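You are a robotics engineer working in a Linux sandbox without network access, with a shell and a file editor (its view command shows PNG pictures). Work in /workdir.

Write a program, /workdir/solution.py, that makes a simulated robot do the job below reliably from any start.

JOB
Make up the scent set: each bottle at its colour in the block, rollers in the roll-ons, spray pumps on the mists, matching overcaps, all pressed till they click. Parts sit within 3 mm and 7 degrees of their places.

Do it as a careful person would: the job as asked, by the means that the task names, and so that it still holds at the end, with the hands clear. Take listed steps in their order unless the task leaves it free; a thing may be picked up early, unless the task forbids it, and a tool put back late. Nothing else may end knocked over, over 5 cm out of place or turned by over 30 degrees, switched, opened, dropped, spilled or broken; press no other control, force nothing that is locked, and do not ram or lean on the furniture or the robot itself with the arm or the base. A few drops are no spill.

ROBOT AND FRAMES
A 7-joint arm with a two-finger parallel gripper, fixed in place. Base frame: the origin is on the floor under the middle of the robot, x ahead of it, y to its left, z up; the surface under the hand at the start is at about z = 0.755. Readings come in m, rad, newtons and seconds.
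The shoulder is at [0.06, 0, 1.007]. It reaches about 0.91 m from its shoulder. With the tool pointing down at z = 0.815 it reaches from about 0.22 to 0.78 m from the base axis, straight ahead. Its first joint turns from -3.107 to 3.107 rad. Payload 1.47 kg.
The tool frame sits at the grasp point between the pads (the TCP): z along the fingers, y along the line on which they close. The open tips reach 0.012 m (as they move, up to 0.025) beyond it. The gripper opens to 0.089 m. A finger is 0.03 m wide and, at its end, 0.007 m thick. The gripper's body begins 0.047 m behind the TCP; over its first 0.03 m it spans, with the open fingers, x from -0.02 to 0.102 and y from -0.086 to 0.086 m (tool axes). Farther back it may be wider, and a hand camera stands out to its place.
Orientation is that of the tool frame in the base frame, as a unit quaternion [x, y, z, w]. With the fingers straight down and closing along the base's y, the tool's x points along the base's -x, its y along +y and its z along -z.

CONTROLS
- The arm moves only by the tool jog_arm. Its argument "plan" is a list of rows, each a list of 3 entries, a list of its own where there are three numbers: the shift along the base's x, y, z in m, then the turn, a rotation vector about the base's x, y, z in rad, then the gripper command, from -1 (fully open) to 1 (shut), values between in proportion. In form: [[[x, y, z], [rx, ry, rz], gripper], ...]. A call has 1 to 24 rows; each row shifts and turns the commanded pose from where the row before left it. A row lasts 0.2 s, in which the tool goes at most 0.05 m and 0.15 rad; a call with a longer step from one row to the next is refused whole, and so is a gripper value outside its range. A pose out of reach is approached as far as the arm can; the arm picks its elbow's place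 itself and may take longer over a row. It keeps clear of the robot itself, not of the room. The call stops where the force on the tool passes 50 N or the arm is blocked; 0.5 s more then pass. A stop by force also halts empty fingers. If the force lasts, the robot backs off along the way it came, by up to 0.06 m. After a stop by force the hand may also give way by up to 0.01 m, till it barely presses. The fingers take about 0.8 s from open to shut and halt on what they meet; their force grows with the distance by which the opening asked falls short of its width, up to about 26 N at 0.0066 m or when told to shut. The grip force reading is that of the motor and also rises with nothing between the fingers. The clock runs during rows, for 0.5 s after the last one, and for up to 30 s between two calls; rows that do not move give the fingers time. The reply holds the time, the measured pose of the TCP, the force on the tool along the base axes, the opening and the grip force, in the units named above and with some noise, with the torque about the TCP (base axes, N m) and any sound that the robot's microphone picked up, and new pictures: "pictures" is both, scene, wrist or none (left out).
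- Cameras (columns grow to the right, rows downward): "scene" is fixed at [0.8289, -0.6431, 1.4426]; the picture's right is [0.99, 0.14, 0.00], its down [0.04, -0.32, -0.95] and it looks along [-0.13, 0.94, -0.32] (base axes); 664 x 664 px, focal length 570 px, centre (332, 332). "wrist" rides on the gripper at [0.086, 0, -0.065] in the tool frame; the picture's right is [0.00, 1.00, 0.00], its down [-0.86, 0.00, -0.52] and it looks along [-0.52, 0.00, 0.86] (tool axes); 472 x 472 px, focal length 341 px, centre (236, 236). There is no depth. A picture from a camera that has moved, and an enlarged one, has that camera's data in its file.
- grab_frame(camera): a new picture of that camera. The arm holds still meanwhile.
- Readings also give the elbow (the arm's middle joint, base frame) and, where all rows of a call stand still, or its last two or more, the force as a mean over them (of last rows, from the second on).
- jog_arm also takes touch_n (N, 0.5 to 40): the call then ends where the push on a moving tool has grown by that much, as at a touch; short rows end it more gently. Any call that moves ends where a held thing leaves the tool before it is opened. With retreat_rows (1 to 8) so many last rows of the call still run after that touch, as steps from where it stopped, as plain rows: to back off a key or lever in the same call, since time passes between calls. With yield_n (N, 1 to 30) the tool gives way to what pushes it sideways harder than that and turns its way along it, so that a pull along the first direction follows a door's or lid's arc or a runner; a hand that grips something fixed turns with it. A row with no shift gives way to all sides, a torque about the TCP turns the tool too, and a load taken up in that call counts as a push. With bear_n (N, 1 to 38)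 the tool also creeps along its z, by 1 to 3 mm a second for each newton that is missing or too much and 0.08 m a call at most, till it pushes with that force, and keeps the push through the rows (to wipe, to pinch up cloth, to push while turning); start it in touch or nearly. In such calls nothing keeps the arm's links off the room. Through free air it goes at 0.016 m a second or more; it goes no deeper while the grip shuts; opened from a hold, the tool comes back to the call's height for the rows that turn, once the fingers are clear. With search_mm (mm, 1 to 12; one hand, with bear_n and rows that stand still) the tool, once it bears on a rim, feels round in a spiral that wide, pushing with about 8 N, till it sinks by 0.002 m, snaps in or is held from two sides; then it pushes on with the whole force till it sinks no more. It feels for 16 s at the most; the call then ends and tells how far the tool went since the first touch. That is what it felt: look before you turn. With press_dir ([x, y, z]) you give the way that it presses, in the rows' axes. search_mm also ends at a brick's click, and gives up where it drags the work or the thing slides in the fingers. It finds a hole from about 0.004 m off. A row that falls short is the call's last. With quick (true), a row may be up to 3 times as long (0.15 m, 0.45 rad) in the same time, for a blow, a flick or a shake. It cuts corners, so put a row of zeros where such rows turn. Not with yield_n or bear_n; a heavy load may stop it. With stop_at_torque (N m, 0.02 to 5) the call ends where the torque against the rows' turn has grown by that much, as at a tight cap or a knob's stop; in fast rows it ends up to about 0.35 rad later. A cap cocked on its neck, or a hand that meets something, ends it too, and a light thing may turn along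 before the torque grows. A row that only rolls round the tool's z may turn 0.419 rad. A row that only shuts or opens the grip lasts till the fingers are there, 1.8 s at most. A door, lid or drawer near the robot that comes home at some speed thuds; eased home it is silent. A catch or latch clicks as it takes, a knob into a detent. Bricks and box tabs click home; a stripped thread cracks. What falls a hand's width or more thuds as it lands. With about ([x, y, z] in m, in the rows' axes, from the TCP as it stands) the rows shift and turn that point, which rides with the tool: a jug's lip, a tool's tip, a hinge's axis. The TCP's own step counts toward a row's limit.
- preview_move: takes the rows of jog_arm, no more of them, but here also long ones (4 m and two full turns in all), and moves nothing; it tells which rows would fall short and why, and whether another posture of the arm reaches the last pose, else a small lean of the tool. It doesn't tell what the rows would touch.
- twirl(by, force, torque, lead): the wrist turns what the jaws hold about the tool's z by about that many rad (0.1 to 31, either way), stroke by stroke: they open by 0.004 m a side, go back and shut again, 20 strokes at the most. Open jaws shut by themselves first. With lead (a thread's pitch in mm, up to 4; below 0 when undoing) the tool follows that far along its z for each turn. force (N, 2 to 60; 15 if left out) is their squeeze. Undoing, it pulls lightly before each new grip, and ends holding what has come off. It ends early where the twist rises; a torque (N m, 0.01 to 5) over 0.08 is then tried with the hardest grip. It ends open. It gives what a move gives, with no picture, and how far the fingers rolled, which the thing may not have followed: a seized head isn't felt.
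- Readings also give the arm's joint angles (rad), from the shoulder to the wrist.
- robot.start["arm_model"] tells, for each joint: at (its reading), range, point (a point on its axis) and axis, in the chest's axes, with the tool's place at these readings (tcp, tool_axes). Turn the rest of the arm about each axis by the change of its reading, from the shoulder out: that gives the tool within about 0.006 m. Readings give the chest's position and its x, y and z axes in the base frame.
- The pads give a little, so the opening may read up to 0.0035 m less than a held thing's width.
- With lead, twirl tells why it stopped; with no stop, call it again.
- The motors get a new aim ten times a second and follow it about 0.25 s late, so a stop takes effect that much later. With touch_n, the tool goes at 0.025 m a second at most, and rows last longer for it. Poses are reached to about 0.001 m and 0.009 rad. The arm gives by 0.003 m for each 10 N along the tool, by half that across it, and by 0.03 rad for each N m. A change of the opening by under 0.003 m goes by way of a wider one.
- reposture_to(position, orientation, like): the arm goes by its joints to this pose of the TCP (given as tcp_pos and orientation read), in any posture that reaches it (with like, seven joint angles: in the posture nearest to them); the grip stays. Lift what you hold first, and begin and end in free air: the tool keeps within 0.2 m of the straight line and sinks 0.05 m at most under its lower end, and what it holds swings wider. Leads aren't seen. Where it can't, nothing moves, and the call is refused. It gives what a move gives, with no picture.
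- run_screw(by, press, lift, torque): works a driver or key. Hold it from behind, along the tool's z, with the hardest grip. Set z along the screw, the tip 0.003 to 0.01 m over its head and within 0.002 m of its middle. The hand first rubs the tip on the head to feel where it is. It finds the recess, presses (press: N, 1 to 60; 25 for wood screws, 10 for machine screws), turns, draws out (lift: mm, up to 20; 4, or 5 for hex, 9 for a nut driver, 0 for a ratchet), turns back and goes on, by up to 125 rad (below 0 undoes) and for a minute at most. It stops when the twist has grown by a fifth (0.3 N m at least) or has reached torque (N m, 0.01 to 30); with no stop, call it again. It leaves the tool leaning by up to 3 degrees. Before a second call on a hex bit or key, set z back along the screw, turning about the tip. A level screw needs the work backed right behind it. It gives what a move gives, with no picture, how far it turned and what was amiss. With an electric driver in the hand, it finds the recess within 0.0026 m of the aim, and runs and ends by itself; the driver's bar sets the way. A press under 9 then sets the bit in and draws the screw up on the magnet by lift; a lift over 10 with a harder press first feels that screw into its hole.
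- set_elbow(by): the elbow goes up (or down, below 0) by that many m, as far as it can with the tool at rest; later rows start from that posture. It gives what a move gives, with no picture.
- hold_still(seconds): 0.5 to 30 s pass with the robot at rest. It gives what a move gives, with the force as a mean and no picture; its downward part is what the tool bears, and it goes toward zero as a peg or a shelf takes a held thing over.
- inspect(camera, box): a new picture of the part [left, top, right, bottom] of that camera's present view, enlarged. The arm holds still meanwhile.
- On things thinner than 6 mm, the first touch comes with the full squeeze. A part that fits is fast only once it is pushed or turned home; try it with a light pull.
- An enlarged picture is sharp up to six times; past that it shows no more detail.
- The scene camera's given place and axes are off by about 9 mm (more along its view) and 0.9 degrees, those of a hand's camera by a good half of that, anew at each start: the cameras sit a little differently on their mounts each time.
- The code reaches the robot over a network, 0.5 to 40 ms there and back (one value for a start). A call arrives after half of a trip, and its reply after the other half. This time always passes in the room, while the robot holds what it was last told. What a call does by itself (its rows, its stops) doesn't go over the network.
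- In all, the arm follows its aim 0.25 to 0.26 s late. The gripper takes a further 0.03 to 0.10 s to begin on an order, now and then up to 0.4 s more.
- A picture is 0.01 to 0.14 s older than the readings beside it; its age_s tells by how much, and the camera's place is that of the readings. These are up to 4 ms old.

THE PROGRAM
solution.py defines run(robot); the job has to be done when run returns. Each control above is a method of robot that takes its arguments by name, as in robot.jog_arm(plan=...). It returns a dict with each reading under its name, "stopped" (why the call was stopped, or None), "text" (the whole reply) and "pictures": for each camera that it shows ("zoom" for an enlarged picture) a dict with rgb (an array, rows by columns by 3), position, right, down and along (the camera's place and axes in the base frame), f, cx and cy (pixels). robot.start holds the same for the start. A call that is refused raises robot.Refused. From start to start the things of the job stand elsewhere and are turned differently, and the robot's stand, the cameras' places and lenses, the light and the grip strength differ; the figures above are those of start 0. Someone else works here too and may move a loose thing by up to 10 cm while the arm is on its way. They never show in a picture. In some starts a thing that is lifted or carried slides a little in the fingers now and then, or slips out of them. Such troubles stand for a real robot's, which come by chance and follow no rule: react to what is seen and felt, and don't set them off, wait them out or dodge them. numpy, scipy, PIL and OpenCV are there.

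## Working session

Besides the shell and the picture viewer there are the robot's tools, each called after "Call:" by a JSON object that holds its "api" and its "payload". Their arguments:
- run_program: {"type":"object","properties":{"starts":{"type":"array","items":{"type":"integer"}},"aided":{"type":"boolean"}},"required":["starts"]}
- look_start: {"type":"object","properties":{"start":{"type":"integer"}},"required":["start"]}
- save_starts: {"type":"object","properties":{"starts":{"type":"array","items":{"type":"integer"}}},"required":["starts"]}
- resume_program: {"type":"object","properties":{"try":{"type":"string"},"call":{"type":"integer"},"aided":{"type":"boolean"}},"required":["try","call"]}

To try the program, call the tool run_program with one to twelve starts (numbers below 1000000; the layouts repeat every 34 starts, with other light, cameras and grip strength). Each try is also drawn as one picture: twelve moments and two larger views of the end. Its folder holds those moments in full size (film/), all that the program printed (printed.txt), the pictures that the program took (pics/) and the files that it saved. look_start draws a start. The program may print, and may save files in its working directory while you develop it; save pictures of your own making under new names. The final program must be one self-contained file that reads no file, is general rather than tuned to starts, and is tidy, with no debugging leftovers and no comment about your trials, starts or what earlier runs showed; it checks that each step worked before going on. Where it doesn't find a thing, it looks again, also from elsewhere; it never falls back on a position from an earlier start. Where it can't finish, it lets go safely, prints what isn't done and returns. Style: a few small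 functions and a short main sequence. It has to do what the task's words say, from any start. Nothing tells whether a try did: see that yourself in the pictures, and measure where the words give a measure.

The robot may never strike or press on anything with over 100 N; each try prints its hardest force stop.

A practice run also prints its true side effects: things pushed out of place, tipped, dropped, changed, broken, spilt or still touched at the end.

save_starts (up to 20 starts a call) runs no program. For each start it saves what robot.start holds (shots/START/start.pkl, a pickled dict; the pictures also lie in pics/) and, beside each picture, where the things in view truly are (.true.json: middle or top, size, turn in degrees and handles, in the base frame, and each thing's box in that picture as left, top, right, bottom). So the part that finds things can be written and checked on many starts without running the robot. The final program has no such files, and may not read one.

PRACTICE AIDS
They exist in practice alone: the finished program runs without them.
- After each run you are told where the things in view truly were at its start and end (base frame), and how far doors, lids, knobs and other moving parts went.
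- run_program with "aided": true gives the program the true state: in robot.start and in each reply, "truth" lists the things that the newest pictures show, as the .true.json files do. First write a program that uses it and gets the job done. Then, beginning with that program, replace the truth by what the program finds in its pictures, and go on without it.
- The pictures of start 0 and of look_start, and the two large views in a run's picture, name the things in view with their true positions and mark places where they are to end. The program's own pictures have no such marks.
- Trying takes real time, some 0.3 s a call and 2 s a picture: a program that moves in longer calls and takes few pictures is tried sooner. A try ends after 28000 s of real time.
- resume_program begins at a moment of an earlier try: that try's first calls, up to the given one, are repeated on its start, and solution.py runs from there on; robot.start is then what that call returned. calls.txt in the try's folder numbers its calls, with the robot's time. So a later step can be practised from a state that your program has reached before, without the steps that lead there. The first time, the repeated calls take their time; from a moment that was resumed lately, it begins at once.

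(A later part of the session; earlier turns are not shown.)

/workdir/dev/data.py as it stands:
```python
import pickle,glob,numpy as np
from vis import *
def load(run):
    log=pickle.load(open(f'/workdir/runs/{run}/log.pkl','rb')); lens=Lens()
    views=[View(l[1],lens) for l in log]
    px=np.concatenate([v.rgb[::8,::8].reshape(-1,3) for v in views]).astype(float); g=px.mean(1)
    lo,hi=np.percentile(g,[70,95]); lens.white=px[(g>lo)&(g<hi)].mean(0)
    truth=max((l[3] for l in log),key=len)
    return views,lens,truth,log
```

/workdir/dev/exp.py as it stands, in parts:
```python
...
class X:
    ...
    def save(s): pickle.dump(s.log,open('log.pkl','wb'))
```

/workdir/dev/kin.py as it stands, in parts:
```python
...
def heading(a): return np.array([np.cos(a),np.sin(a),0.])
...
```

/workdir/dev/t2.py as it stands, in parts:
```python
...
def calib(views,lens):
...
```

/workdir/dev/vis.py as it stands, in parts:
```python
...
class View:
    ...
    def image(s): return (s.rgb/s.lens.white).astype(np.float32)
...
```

```bash
cd /workdir; cat dev/t2.py dev/t4.py dev/exp.py; cat solution.py
```

```text
from data import *
order=['pink','blue','yellow','purple','green']
def calib(views,lens):
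    obs=[(v,order.index(n),v.project(np.array([*p,0.782]))) for v in views for n,p in patches(v,0.782)]
    P=[np.median([v.on_level(px,0.782) for v,k,px in obs if k==j],0) for j in range(5)]
    d=P[4]-P[0]; x=np.r_[P[2],np.arctan2(d[1],d[0]),np.zeros(6)]
    def res(x):
        lens.shift=x[4:7]; lens.turn=turn(x[7:])
        return np.concatenate([v.project(x[:3]+heading(x[3])*0.05*(k-2))-px for v,k,px in obs]+[x[4:7]/0.02,x[7:]/0.04])
    r=least_squares(res,x,loss='cauchy',f_scale=0.7,x_scale=[.001]*3+[.01]+[.001]*3+[.003]*3); res(r.x)
    return r.x,np.median(np.abs(r.fun))
def refine(views,lens,x,dims):
    x=x.copy()
    for it in range(6):
        w,h,ox,oy,W,H,hy,hr=dims
        R=turn(UP*x[3]); groups=[]
        rs=[rect(0.05*(k-2),0,w,h,12) for k in range(5)]
        groups.append((np.concatenate([r[0] for r in rs]),np.concatenate([r[1] for r in rs])))
        groups.append(rect(ox,oy,W,H,40))
        a=np.arange(16)*np.pi/8
        groups.append((np.concatenate([np.stack([ox+0.05*(k-2)+hr*np.cos(a),hy+hr*np.sin(a),0*a],1) for k in range(5)]),np.tile(np.stack([-np.sin(a),np.cos(a),0*a],1),(5,1))))
        J=[];r=[];wt=[]
        for v in views:
            img=v.image()
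            for gi,(L,T) in enumerate(groups):
                X=x[:3]+L@R.T; g,S=edge_profiles(v,img,X,T@R.T,3,0.6); o,b=peaks(g)
                Sl=S@R; D=np.zeros((len(L),8)); hor=T[:,0]==1
                if gi==0: D[:,0]=np.where(hor,0,Sl[:,0]*np.sign((L[:,0]+0.025)%0.05-0.025)/2); D[:,1]=np.where(hor,Sl[:,1]*np.sign(L[:,1])/2,0)
                if gi==1: D[:,2]=Sl[:,0]; D[:,3]=Sl[:,1]; D[:,4]=np.where(hor,0,Sl[:,0]*np.sign(L[:,0])/2); D[:,5]=np.where(hor,Sl[:,1]*np.sign(L[:,1]-oy)/2,0)
                if gi==2: D[:,2]=Sl[:,0]; D[:,6]=Sl[:,1]; D[:,7]=Sl[:,0]*T[:,1]-Sl[:,1]*T[:,0]
                J.append(np.c_[S,np.cross(X-x[:3],S)[:,2],-S@v.R0,-np.cross(X-v.c,S)@v.R,D]); r.append(o); wt.append((b>0.06)*1.0)
        J,r,wt=map(np.concatenate,(J,r,wt)); wt=wt/(1+(r/0.7)**2)
        d=np.linalg.solve(J.T@(J*wt[:,None]),J.T@(wt*r))
        x[:4]+=d[:4]; lens.shift=lens.shift+d[4:7]; lens.turn=lens.turn@turn(d[7:10]); dims=dims+d[10:]
    return x,dims,np.median(np.abs(r[wt>0]))*0.6
if __name__=='__main__':
  np.set_printoptions(precision=2,suppress=True,linewidth=150)
  for run in ['006_start0','006_start5','006_start6','006_start7']:
    views,lens,truth,log=load(run); x,e=calib(views,lens)
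    print(run,x[:3]*1000,np.degrees(x[3]).round(2),x[4:7]*1000,np.degrees(x[7:]),e.round(2))
    vs=[v for v in views if len(patches(v,0.782))>=3]
    for sub in (vs,vs[-3:]):
        y,dims,e=refine(sub,lens,x,np.array([46,11,0,16.7,260,80,28.6,12.7])/1000)
        print('   edges  ',y[:3]*1000,np.degrees(y[3]).round(2),lens.shift*1000,np.degrees(Rot.from_matrix(lens.turn).as_rotvec()),e.round(2),dims*1000)
from data import *
import t2,sys,time
from PIL import Image
run=sys.argv[1]
views,lens,truth,log=load(run); x,e=t2.calib(views,lens); z0=x[2]-0.0277
RES=0.0015; X0,Y0=-0.1,-0.15; N=720
def warp(v,img,z):
    # homography from grid (col=x,row=y) to pixels
    K=np.array([[v.f,0,v.mid[0]],[0,v.f,v.mid[1]],[0,0,1]])
    H=K@v.R.T@np.array([[RES,0,X0-v.c[0]],[0,RES,Y0-v.c[1]],[0,0,z-v.c[2]]])
    return cv2.warpPerspective(img,H,(N,N),flags=cv2.INTER_LINEAR|cv2.WARP_INVERSE_MAP,borderValue=(np.nan,)*4)
dark=np.median([v.image().mean(2) for v in views],0)<0.3
dark=cv2.dilate(dark.astype(np.uint8),np.ones((9,9)))>0
t=time.time()
ims=[]
for v in views:
    im=cv2.GaussianBlur(v.image(),(0,0),0.8); im[dark]=np.nan; ims.append(im)
st=np.array([warp(v,im,z0+0.004) for v,im in zip(views,ims)])
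med=np.nanmedian(st,0)
# plane sweep on band-passed log images
fe=[]
for v in views:
    g=np.log(v.image()+0.15).mean(2); b=cv2.GaussianBlur(g,(0,0),0.9)-cv2.GaussianBlur(g,(0,0),3.0)
    b=np.tanh(b/0.04); b[dark]=np.nan; fe.append(b)
zs=np.arange(0,0.135,0.003); S=[]
for z in zs:
    s1=np.zeros((N,N),np.float32); s2=s1.copy(); n=s1.copy()
    for v,b in zip(views,fe):
        w=warp(v,b,z0+z); ok=~np.isnan(w); w=np.where(ok,w,0); s1+=w; s2+=w*w; n+=ok
    pair=cv2.GaussianBlur((s1*s1-s2)/np.maximum(n*(n-1),1),(0,0),1.5); en=cv2.GaussianBlur(s2/np.maximum(n,1),(0,0),1.5)
    S.append(pair/(en+0.03)*(n>=3))
S=np.array(S); print(time.time()-t)
best=S.max(0); h=zs[S.argmax(0)]
col=cv2.applyColorMap((h/0.135*255).astype(np.uint8),cv2.COLORMAP_TURBO)[...,::-1].copy(); col[best<0.45]=255
M=cv2.getRotationMatrix2D((N/2,N/2),-45-90+180,1.3)
f=lambda a: cv2.warpAffine(a,np.array([[0.7071,-0.7071,0],[-0.7071,-0.7071,0]])*1.5+np.array([[0,0,600],[0,0,1030]]),(1250,560),flags=cv2.INTER_NEAREST)
Image.fromarray(np.concatenate([f((np.nan_to_num(med)*200).clip(0,255).astype(np.uint8)),f(col)])).save('/tmp/m.png')
import numpy as np, os, sys, time, pickle
from kin import *
from vis import *
np.set_printoptions(precision=4,suppress=True,linewidth=170)
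CAM=np.array([0.086,0,-0.065]); AL=unit([-0.516,0,0.8565])
class X:
    cut=60
    def __init__(s,robot):
        s.robot=robot; s.st=robot.start; s.arm=Arm(robot.start) if 'arm_model' in robot.start else None; s.g=-1; s.log=[]; s.lens=Lens()
    @property
    def p(s): return np.array(s.st['tcp_pos'])
    @property
    def R(s): return Rot.from_quat(s.st['orientation']).as_matrix()
    def show(s,tag=''):
        t=s.st; extra={k:v for k,v in t.items() if k not in('stopped','text','clock','tcp_pos','orientation','ft_force','wrist_torque','gripper_width','grasp_force','joint angles','elbow','chest position','chest axes','truth','pictures','arm_model') and 'joints allow' not in k and not k.startswith('stopped') and k!='mean force'}
        print(tag,t['clock'],t['tcp_pos'],'F',t['ft_force'],'T',t['wrist_torque'],'w',t['gripper_width'],t['grasp_force'],(t['stopped'] or '')[:s.cut],extra or '')
    def goto(s,p,R):
        q,ok,span=s.arm.ik(p,R)
        if not ok[0]: print('no ik',q,span); return False
        try: s.st=s.robot.reposture_to(position=list(p),orientation=list(Rot.from_matrix(R).as_quat()),like=list(q[0]))
        except s.robot.Refused as e: print('refused',e); return False
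        return True
    def jog(s,rows,**kw):
        s.st=s.robot.jog_arm(plan=[[list(map(float,d)),list(map(float,w)),float(s.g)] for d,w in rows],**kw); return s.st
    def move(s,p,R=None,step=0.03,still=1,**kw):
        d=p-s.p; w=np.zeros(3) if R is None else Rot.from_matrix(R@s.R.T).as_rotvec()
        n=max(1,int(np.ceil(max(np.linalg.norm(d)/step,np.linalg.norm(w)/0.12))))
        return s.jog([(d/n,w/n)]*n+[((0,0,0),(0,0,0))]*still,**kw)
    def grip(s,w):
        s.g=1-w/0.0445; return s.jog([((0,0,0),(0,0,0))])
    def pic(s,name,pt=None,half=None):
        if pt is None: r=s.robot.grab_frame(camera='wrist'); P=r['pictures']['wrist']
        else:
            v=s.R.T@(np.array(pt)-s.p)-CAM; d=v@AL; u=236+340.9*v[1]/d; w=236+340.9*(v@np.cross(AL,[0,1,0]))/d; h=min(236,340.9*half/d)
            u=np.clip(u,h,472-h); w=np.clip(w,h,472-h)
            r=s.robot.inspect(camera='wrist',box=[u-h,w-h,u+h,w+h]); P=r['pictures']['zoom']
        s.log.append((name,P,{k:s.st[k] for k in('tcp_pos','orientation','gripper_width')},r.get('truth'))); return View(P,s.lens)
    def look(s,c,az,tilt):
        a=tilt+np.radians(31.07); R=frame(heading(az)*np.sin(a)-UP*np.cos(a),heading(az)*np.cos(a)+UP*np.sin(a))
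        return s.goto(c-R@CAM,R)
    def save(s): pickle.dump(s.log,open('log.pkl','wb'))
import sys; sys.path.insert(0,'/workdir/dev')
from exp import *
def run(robot):
    x=X(robot); truth=robot.start['truth']; base=np.array([0.06,0,1.085]); rng=np.random.default_rng(1)
    def view(c,az,tilt):
        a=tilt+np.radians(31.07); R=frame(heading(az)*np.sin(a)-UP*np.cos(a),heading(az)*np.cos(a)+UP*np.sin(a))
        return x.arm.ik(c-R@CAM,R)[1][0] and x.goto(c-R@CAM,R)
    for r,tilt,azs in [(0.46,17,np.linspace(5,85,6)),(0.61,6,np.linspace(98,-8,10)),(0.78,-5,np.linspace(-6,100,12))]:
        for a in np.radians(azs):
            if view(base+r*heading(a),a,np.radians(tilt)): x.pic('survey')
    truth=max((l[3] for l in x.log),key=len)
    c=np.array([o for o in truth if 'block' in o['name']][0]['centre']); az=np.arctan2(c[1],c[0]-0.06)
    for da,tilt in [(1.9,-0.45),(-1.9,-0.45)]:
        if view(c-0.3*(heading(az+da)*np.sin(tilt)-UP*np.cos(tilt)),az+da,tilt): x.pic('block')
    parts=[(i,o) for i,o in enumerate(truth) if o['name'].split()[-1] in('bottle','plug','pump','overcap')]
    parts.sort(key=lambda o:np.arctan2(o[1]['centre'][1],o[1]['centre'][0]))
    for opts,seq in (([(0,0.1),(0,0.3)],parts),([(1.2,-0.6),(1.7,-0.6),(2.3,-0.6),(2.6,-0.7)],parts[::-1])):
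        for i,o in seq:
            c=np.array(o['centre'])+rng.normal(0,0.003,3); az=np.arctan2(c[1],c[0]-0.06)
            for da,tilt in opts:
                if view(c-0.265*(heading(az+da)*np.sin(tilt)-UP*np.cos(tilt)),az+da,tilt):
                    x.pic(f'close {i}',c,0.04 if 'plug' in o['name'] else 0.06); break
    x.log=[(a,b,c,truth if k==0 else []) for k,(a,b,c,d) in enumerate(x.log)]
    x.save()
```

View /workdir/start0/pics/000_scene.png

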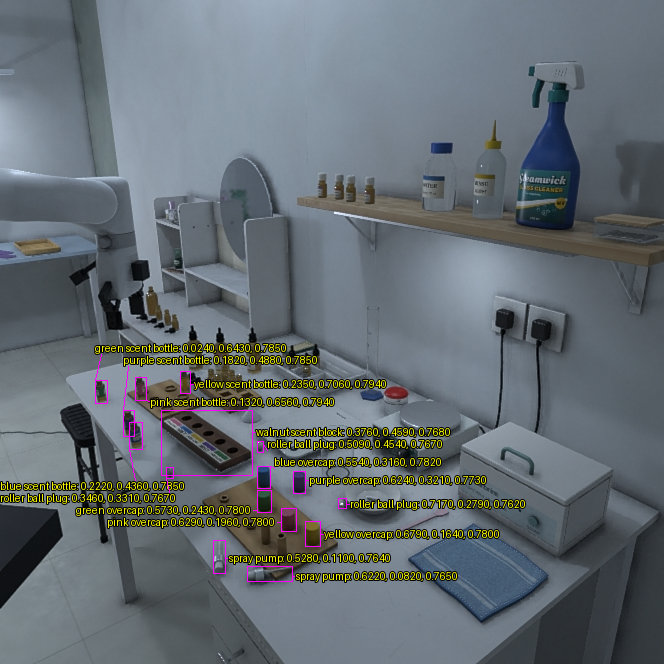

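```bash
cd /workdir/dev; cat > t5.py <<'E'
from data import *
import t2,sys,time
from PIL import Image
run=sys.argv[1]
views,lens,truth,log=load(run)
sv=[v for v,l in zip(views,log) if l[0]=='survey']
print(len(sv), lens.white)
ims=[cv2.resize((v.image()*190).clip(0,255).astype(np.uint8),(236,236),interpolation=cv2.INTER_AREA) for v in sv]
while len(ims)%7: ims.append(ims[0]*0)
Image.fromarray(np.concatenate([np.concatenate(ims[i:i+7],1) for i in range(0,len(ims),7)])).save('/tmp/m.png')
for o in truth: print(o['name'],o['centre'],o['size'],o.get('yaw'),o.get('tilt'))
E
python3 t5.py 010_start5
```

```text
28 [115.4092832  119.75837188 125.14233187]
walnut scent block [0.425, 0.511, 0.768] [0.26, 0.08, 0.027] -41.0 0
pink scent bottle [0.285, 0.787, 0.767] [0.024, 0.024, 0.06] 149.0 91
blue scent bottle [0.255, 0.537, 0.785] [0.024, 0.024, 0.06] -134.0 0
yellow scent bottle [0.278, 0.672, 0.794] [0.024, 0.024, 0.06] -44.0 0
purple scent bottle [0.167, 0.628, 0.767] [0.024, 0.024, 0.06] -43.0 91
green scent bottle [0.198, 0.588, 0.785] [0.024, 0.024, 0.06] 121.0 0
roller ball plug [0.38, 0.425, 0.767] [0.014, 0.014, 0.023] -25.0 0
spray pump [0.62, 0.252, 0.773] [0.019, 0.019, 0.072] 48.0 90
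roller ball plug [0.703, 0.11, 0.767] [0.014, 0.014, 0.023] 76.0 0
spray pump [0.649, 0.16, 0.779] [0.019, 0.019, 0.072] -29.0 122
roller ball plug [0.46, 0.283, 0.767] [0.014, 0.014, 0.023] 42.0 0
pink overcap [0.685, 0.254, 0.78] [0.025, 0.025, 0.033] -45.0 0
blue overcap [0.57, 0.387, 0.782] [0.025, 0.025, 0.037] -13.0 0
yellow overcap [0.695, 0.208, 0.78] [0.025, 0.025, 0.033] -61.0 0
purple overcap [0.646, 0.409, 0.773] [0.025, 0.025, 0.037] -61.0 0
green overcap [0.691, 0.352, 0.771] [0.025, 0.025, 0.033] -172.0 0
```

View /tmp/m.png

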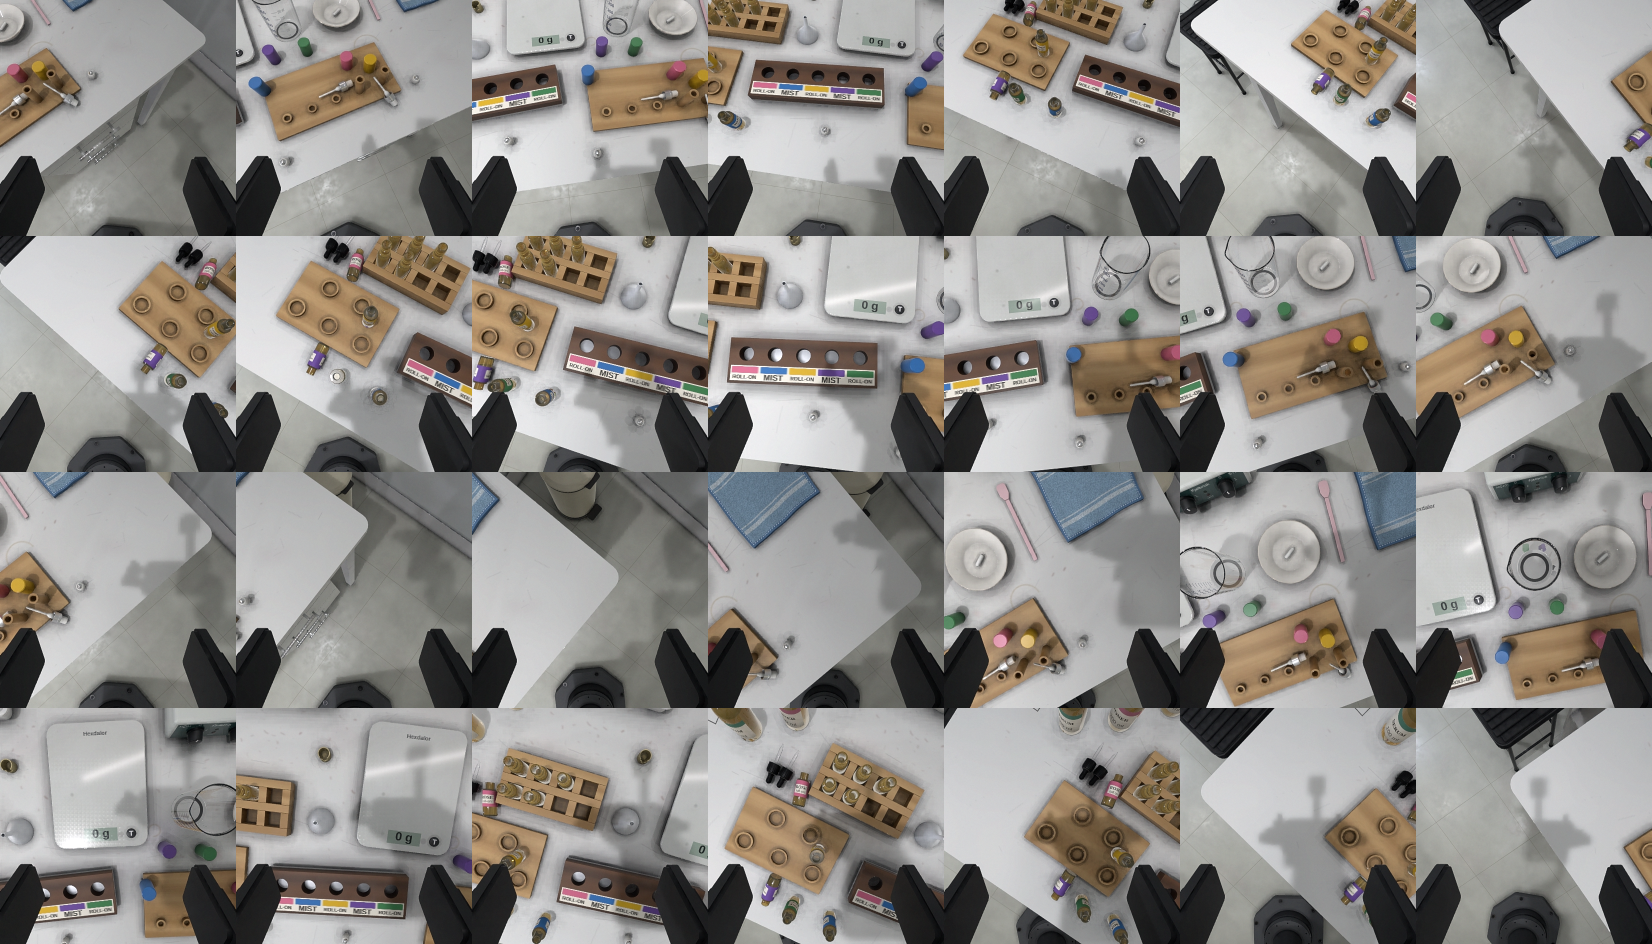

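```bash
cd /workdir/dev; cat > t6.py <<'E'
from data import *
import sys
from PIL import Image
ims=[]
for run in sys.argv[3:]:
    views,lens,truth,log=load('010_start'+run)
    for i,o in enumerate(truth):
        if sys.argv[1] in o['name']:
            for v,l in zip(views,log):
                if l[0]==f'close {i}':
                    s=int(sys.argv[2]); im=cv2.resize((v.image()*190).clip(0,255).astype(np.uint8),(s,s),interpolation=cv2.INTER_AREA)
                    cv2.putText(im,f'{run}:{i} t{o["tilt"]}',(2,12),0,0.4,(255,0,0)); ims.append(im)
n=1600//s
while len(ims)%n: ims.append(ims[0]*0)
Image.fromarray(np.concatenate([np.concatenate(ims[i:i+n],1) for i in range(0,len(ims),n)])).save('/tmp/m.png')
E
python3 t6.py pump 200 0 1 3 4 5 6 7 8 12 16 26 27
```

```text
(no output)
```

View /tmp/m.png

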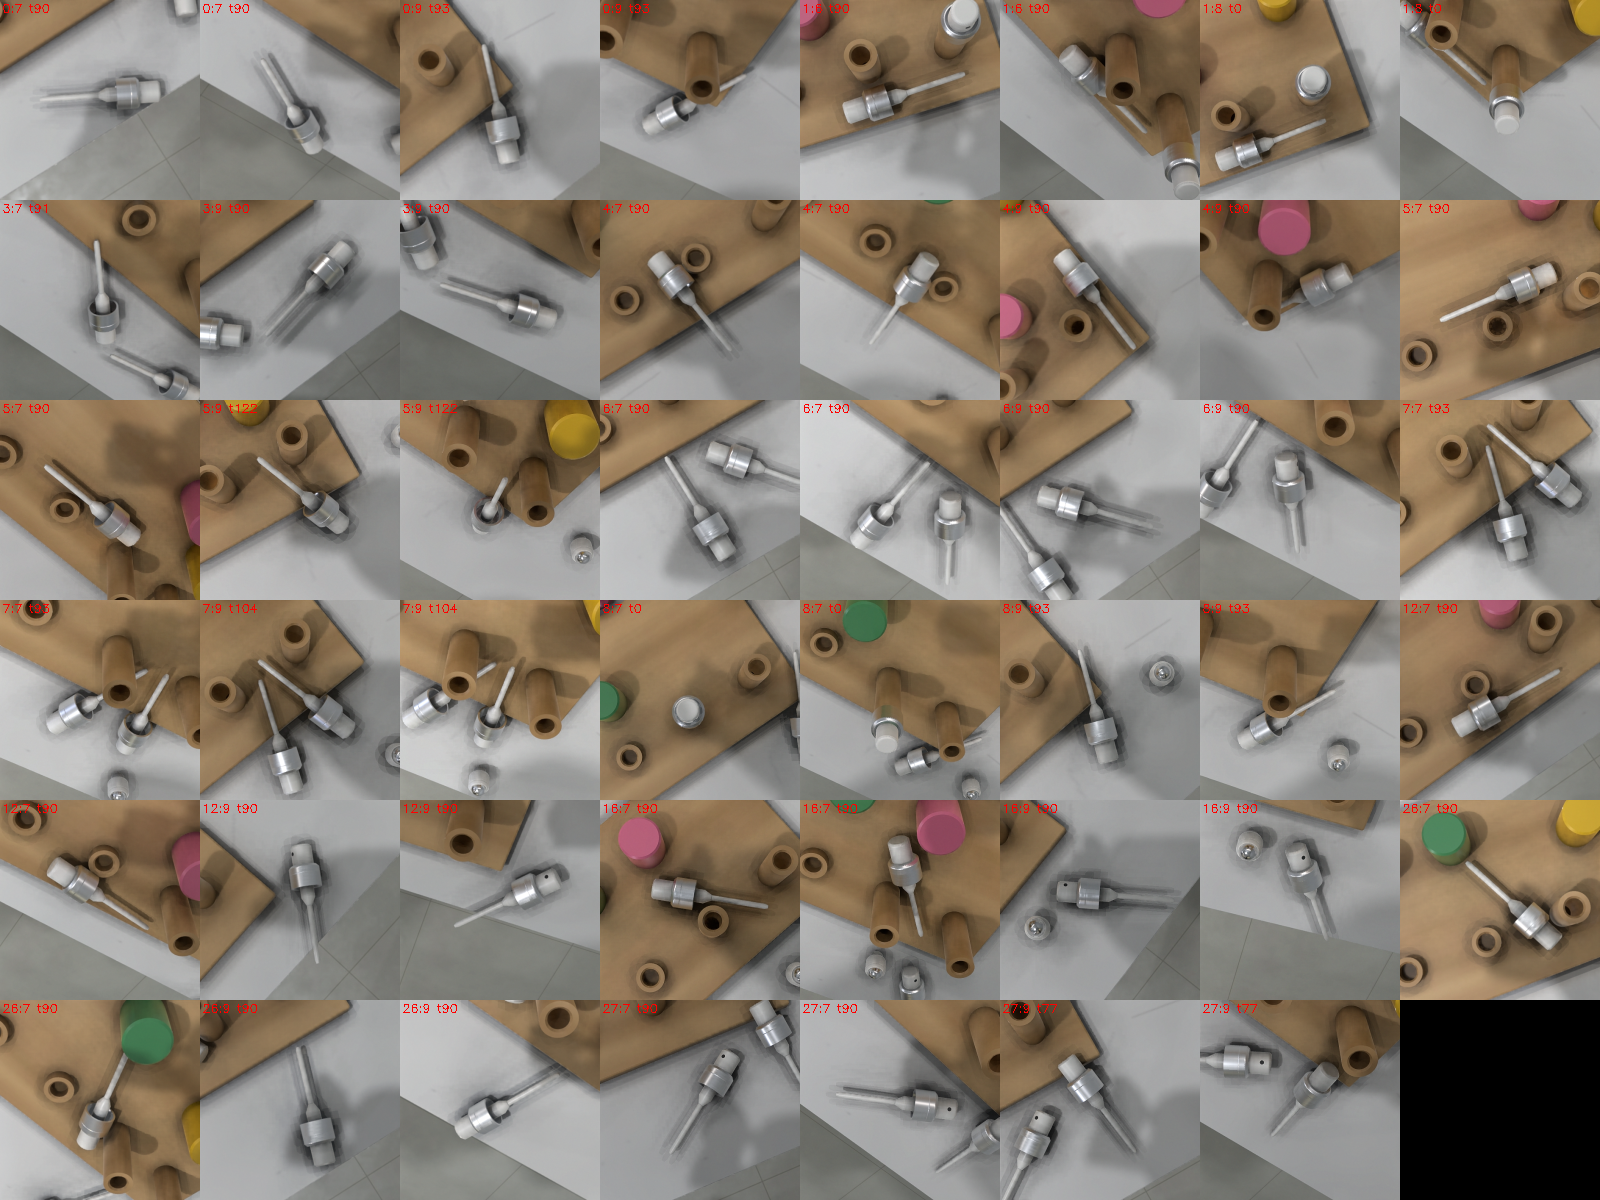

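```bash
cd /workdir/dev; python3 t6.py bottle 160 1 3 5 12 16 26 27; cp /tmp/m.png /tmp/m1.png; python3 t6.py plug 160 0 1 3 4 5 6 7 8 12 16 26 27; cp /tmp/m.png /tmp/m2.png
```

```text
(no output)
```

View /tmp/m1.png

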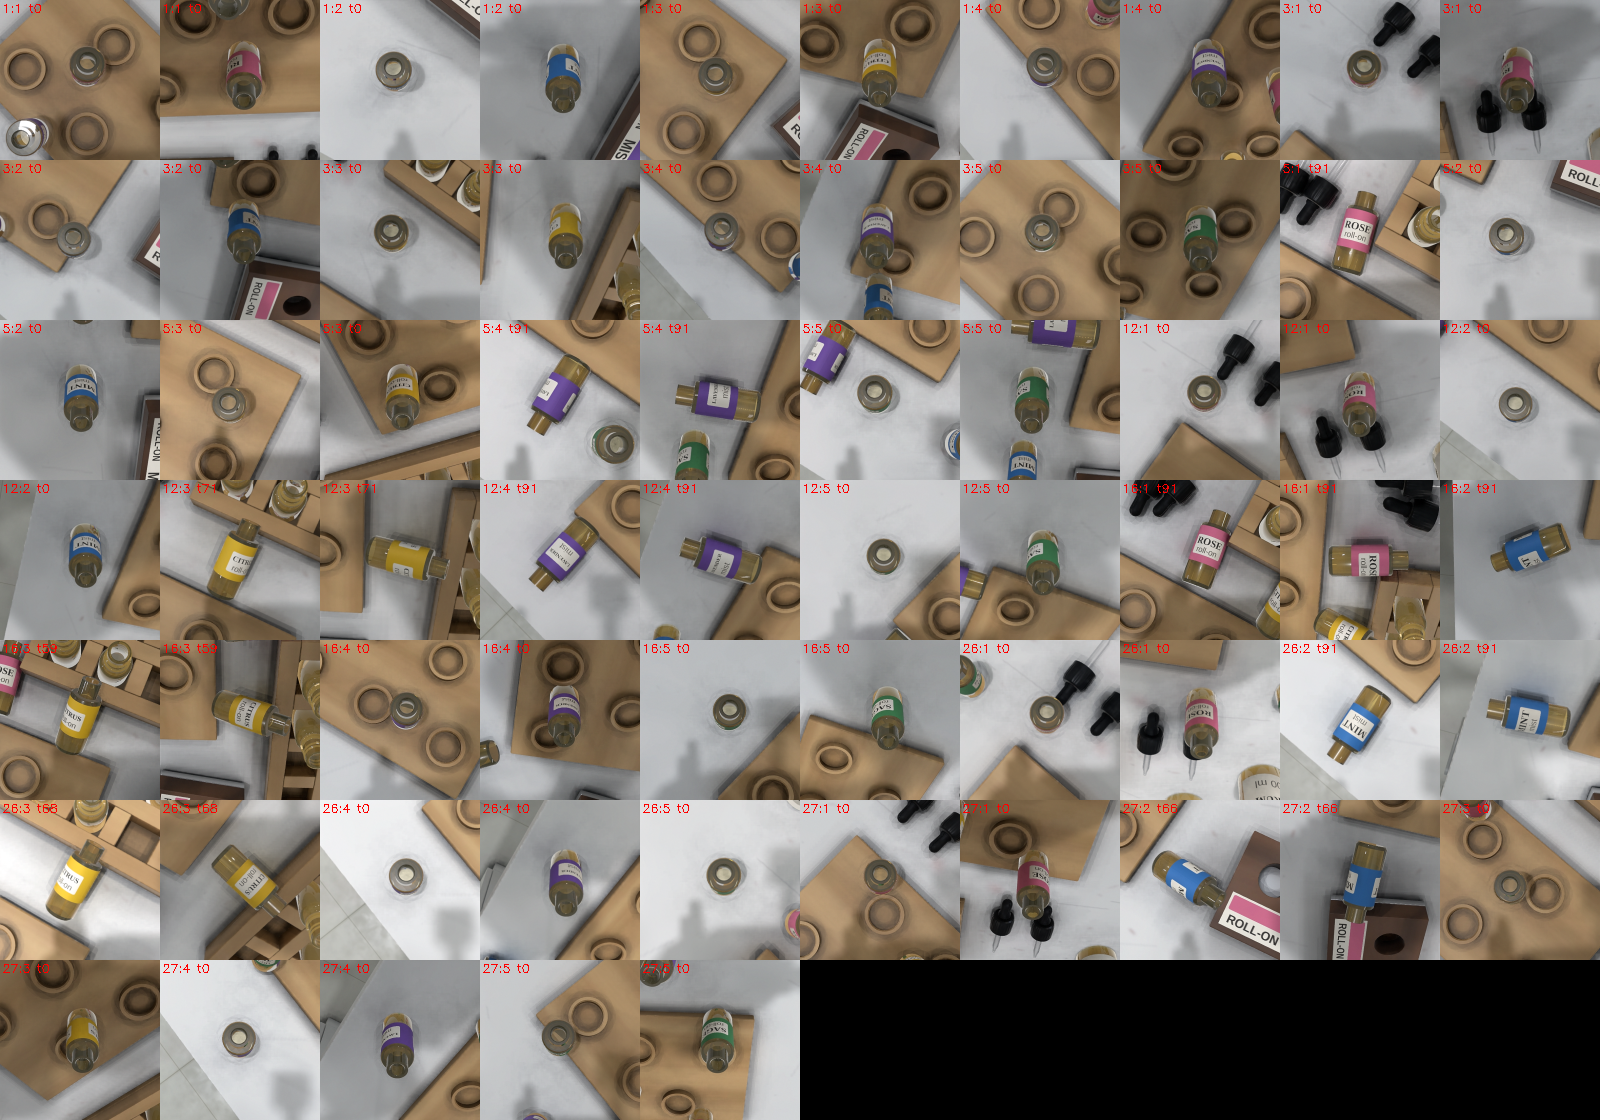

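View /tmp/m2.png

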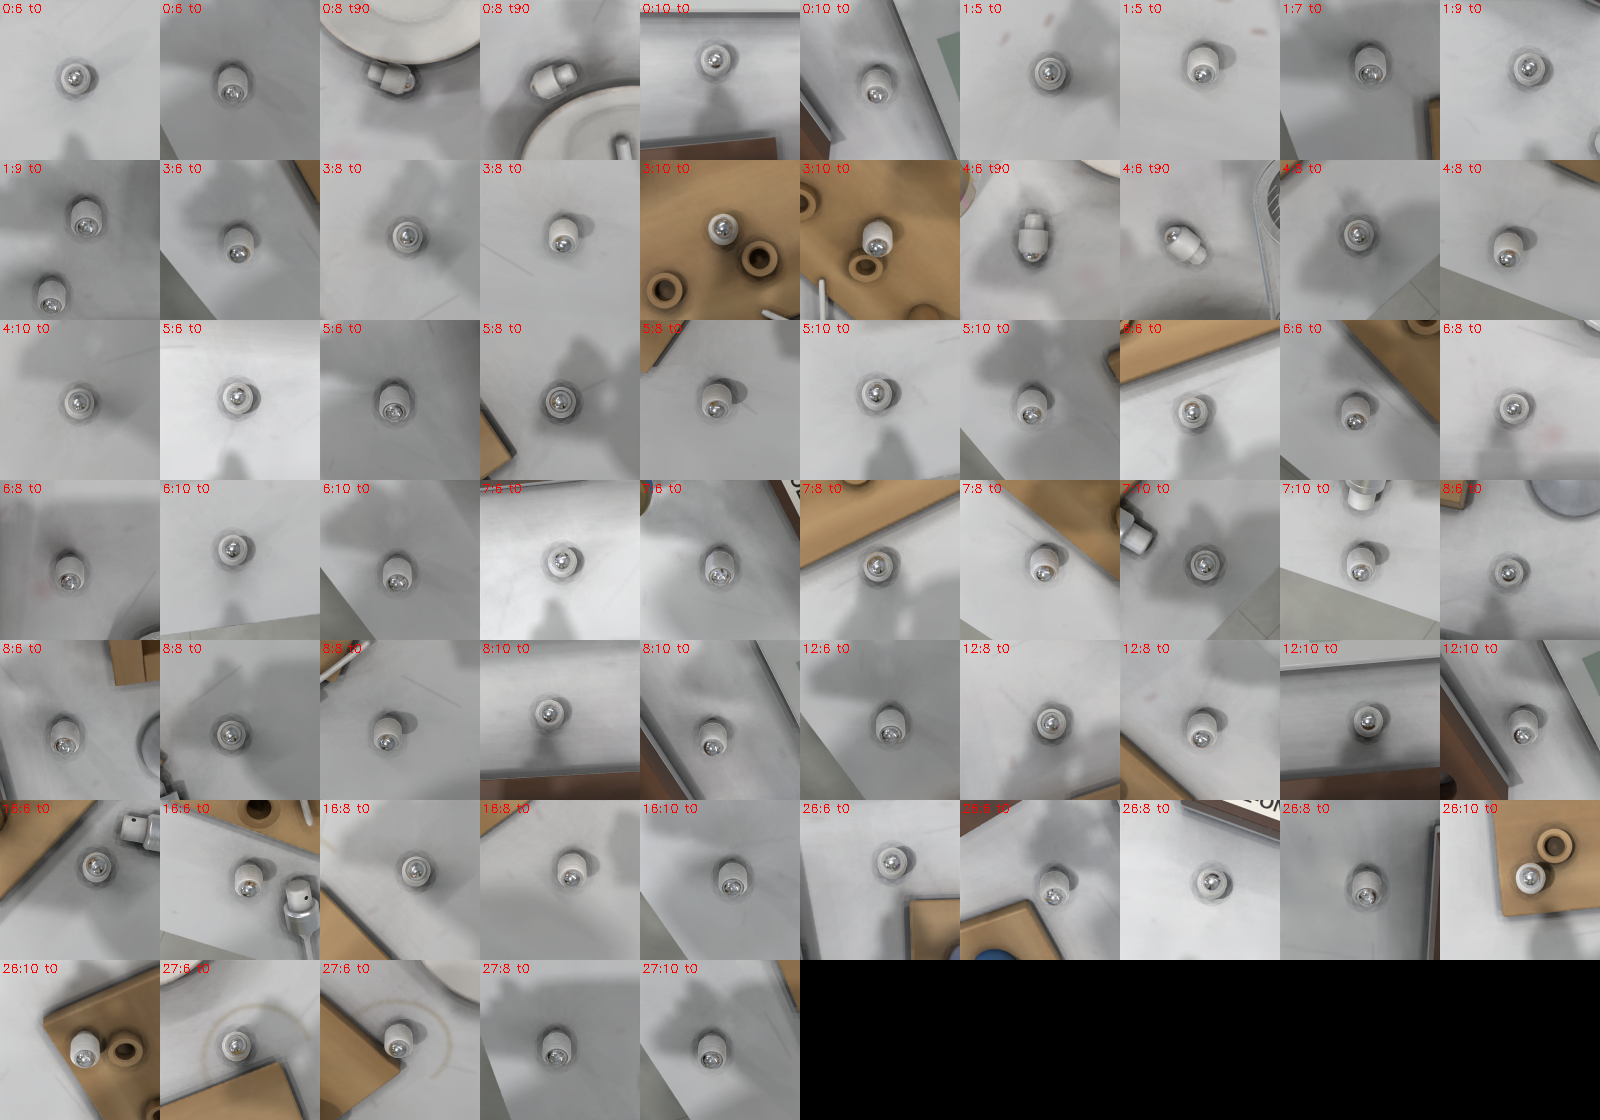

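```bash
cd /workdir/dev; cat > t7.py <<'E'
from data import *
import t2,pickle
np.set_printoptions(precision=2,suppress=True,linewidth=170)
out={}
for s in [0,1,3,4,5,6,7,8,12,16,26,27]:
    views,lens,truth,log=load(f'010_start{s}')
    vs=[v for v,l in zip(views,log) if l[0] in('survey','block')]
    x,e=t2.calib(vs,lens)
    b=[o for o in truth if 'block' in o['name']][0]
    c=x[:3]+heading(x[3]+np.pi/2)*0.0163
    out[s]=(x,)
    print(s,sum(l[0]=='block' for l in log),(c-b['centre'])[:2]*1000,round(x[2]*1000,1),np.degrees(x[3]).round(1),b['yaw'],x[4:7]*1000,np.degrees(x[7:]),e.round(2))
pickle.dump(out,open('calib.pkl','wb'))
E
python3 t7.py; cat > t6b.py <<'E'
from data import *
import sys
from PIL import Image
ims=[]
for run in [0,1,3,4,5,6,7,8,12,16,26,27]:
    views,lens,truth,log=load(f'010_start{run}')
    for i,o in enumerate(truth):
        if 'overcap' in o['name'] and o['tilt']>5:
            for v,l in zip(views,log):
                if l[0]==f'close {i}':
                    s=260; im=cv2.resize((v.image()*190).clip(0,255).astype(np.uint8)[80:-80,80:-80],(s,s),interpolation=cv2.INTER_AREA)
                    cv2.putText(im,f'{run}:{i} t{o["tilt"]} y{o["yaw"]}',(2,12),0,0.4,(255,0,0)); ims.append(im)
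n=1600//s
while len(ims)%n: ims.append(ims[0]*0)
Image.fromarray(np.concatenate([np.concatenate(ims[i:i+n],1) for i in range(0,len(ims),n)])).save('/tmp/m.png')
E
python3 t6b.py
```

```text
0 2 [0.4  0.05] 782.9 -39.5 -39.0 [ 3.52 -2.03  0.75] [-0.38  0.01  0.5 ] 0.16
1 2 [ 0.96 -1.01] 783.1 -55.3 -55.0 [-1.83  1.92 12.77] [-0.66 -0.26 -0.28] 0.09
3 2 [-0.06 -0.58] 783.1 -40.2 -40.0 [-0.37  0.7   2.99] [-0.34 -0.12 -0.36] 0.14
4 2 [0.53 1.36] 782.7 -22.5 -22.0 [ 3.59 -1.51  1.33] [-0.09  0.02  0.21] 0.11
5 2 [ 1.55 -1.5 ] 782.7 -41.1 -41.0 [2.84 1.18 5.66] [ 0.22 -0.12 -0.19] 0.1
6 2 [-0.33 -0.35] 782.2 -40.1 -40.0 [ 1.12 -3.92 -2.96] [ 0.19  0.64 -0.35] 0.12
7 2 [-0.33  1.51] 782.3 -39.2 -39.0 [-0.62 -4.14 -3.73] [-0.51  0.08  0.23] 0.14
8 2 [-1.27  0.15] 782.6 -46.9 -47.0 [ 5.3  -8.55 -8.91] [-0.3   0.27  0.01] 0.13
12 2 [ 0.88 -0.95] 782.4 -45.0 -45.0 [-0.75  0.85 -1.61] [ 0.31 -0.34 -0.24] 0.14
16 2 [1.12 0.76] 782.8 -55.5 -55.0 [-5.22  3.84 -7.24] [ 0.15 -0.24 -0.66] 0.08
26 2 [-1.44 -0.52] 782.3 -36.3 -36.0 [-1.48 -0.22  1.88] [ 0.26 -0.67  0.3 ] 0.17
27 2 [-0.03 -0.55] 782.5 -36.1 -36.0 [ 0.98 -3.68 -4.51] [-0.2   0.07  0.21] 0.09
```

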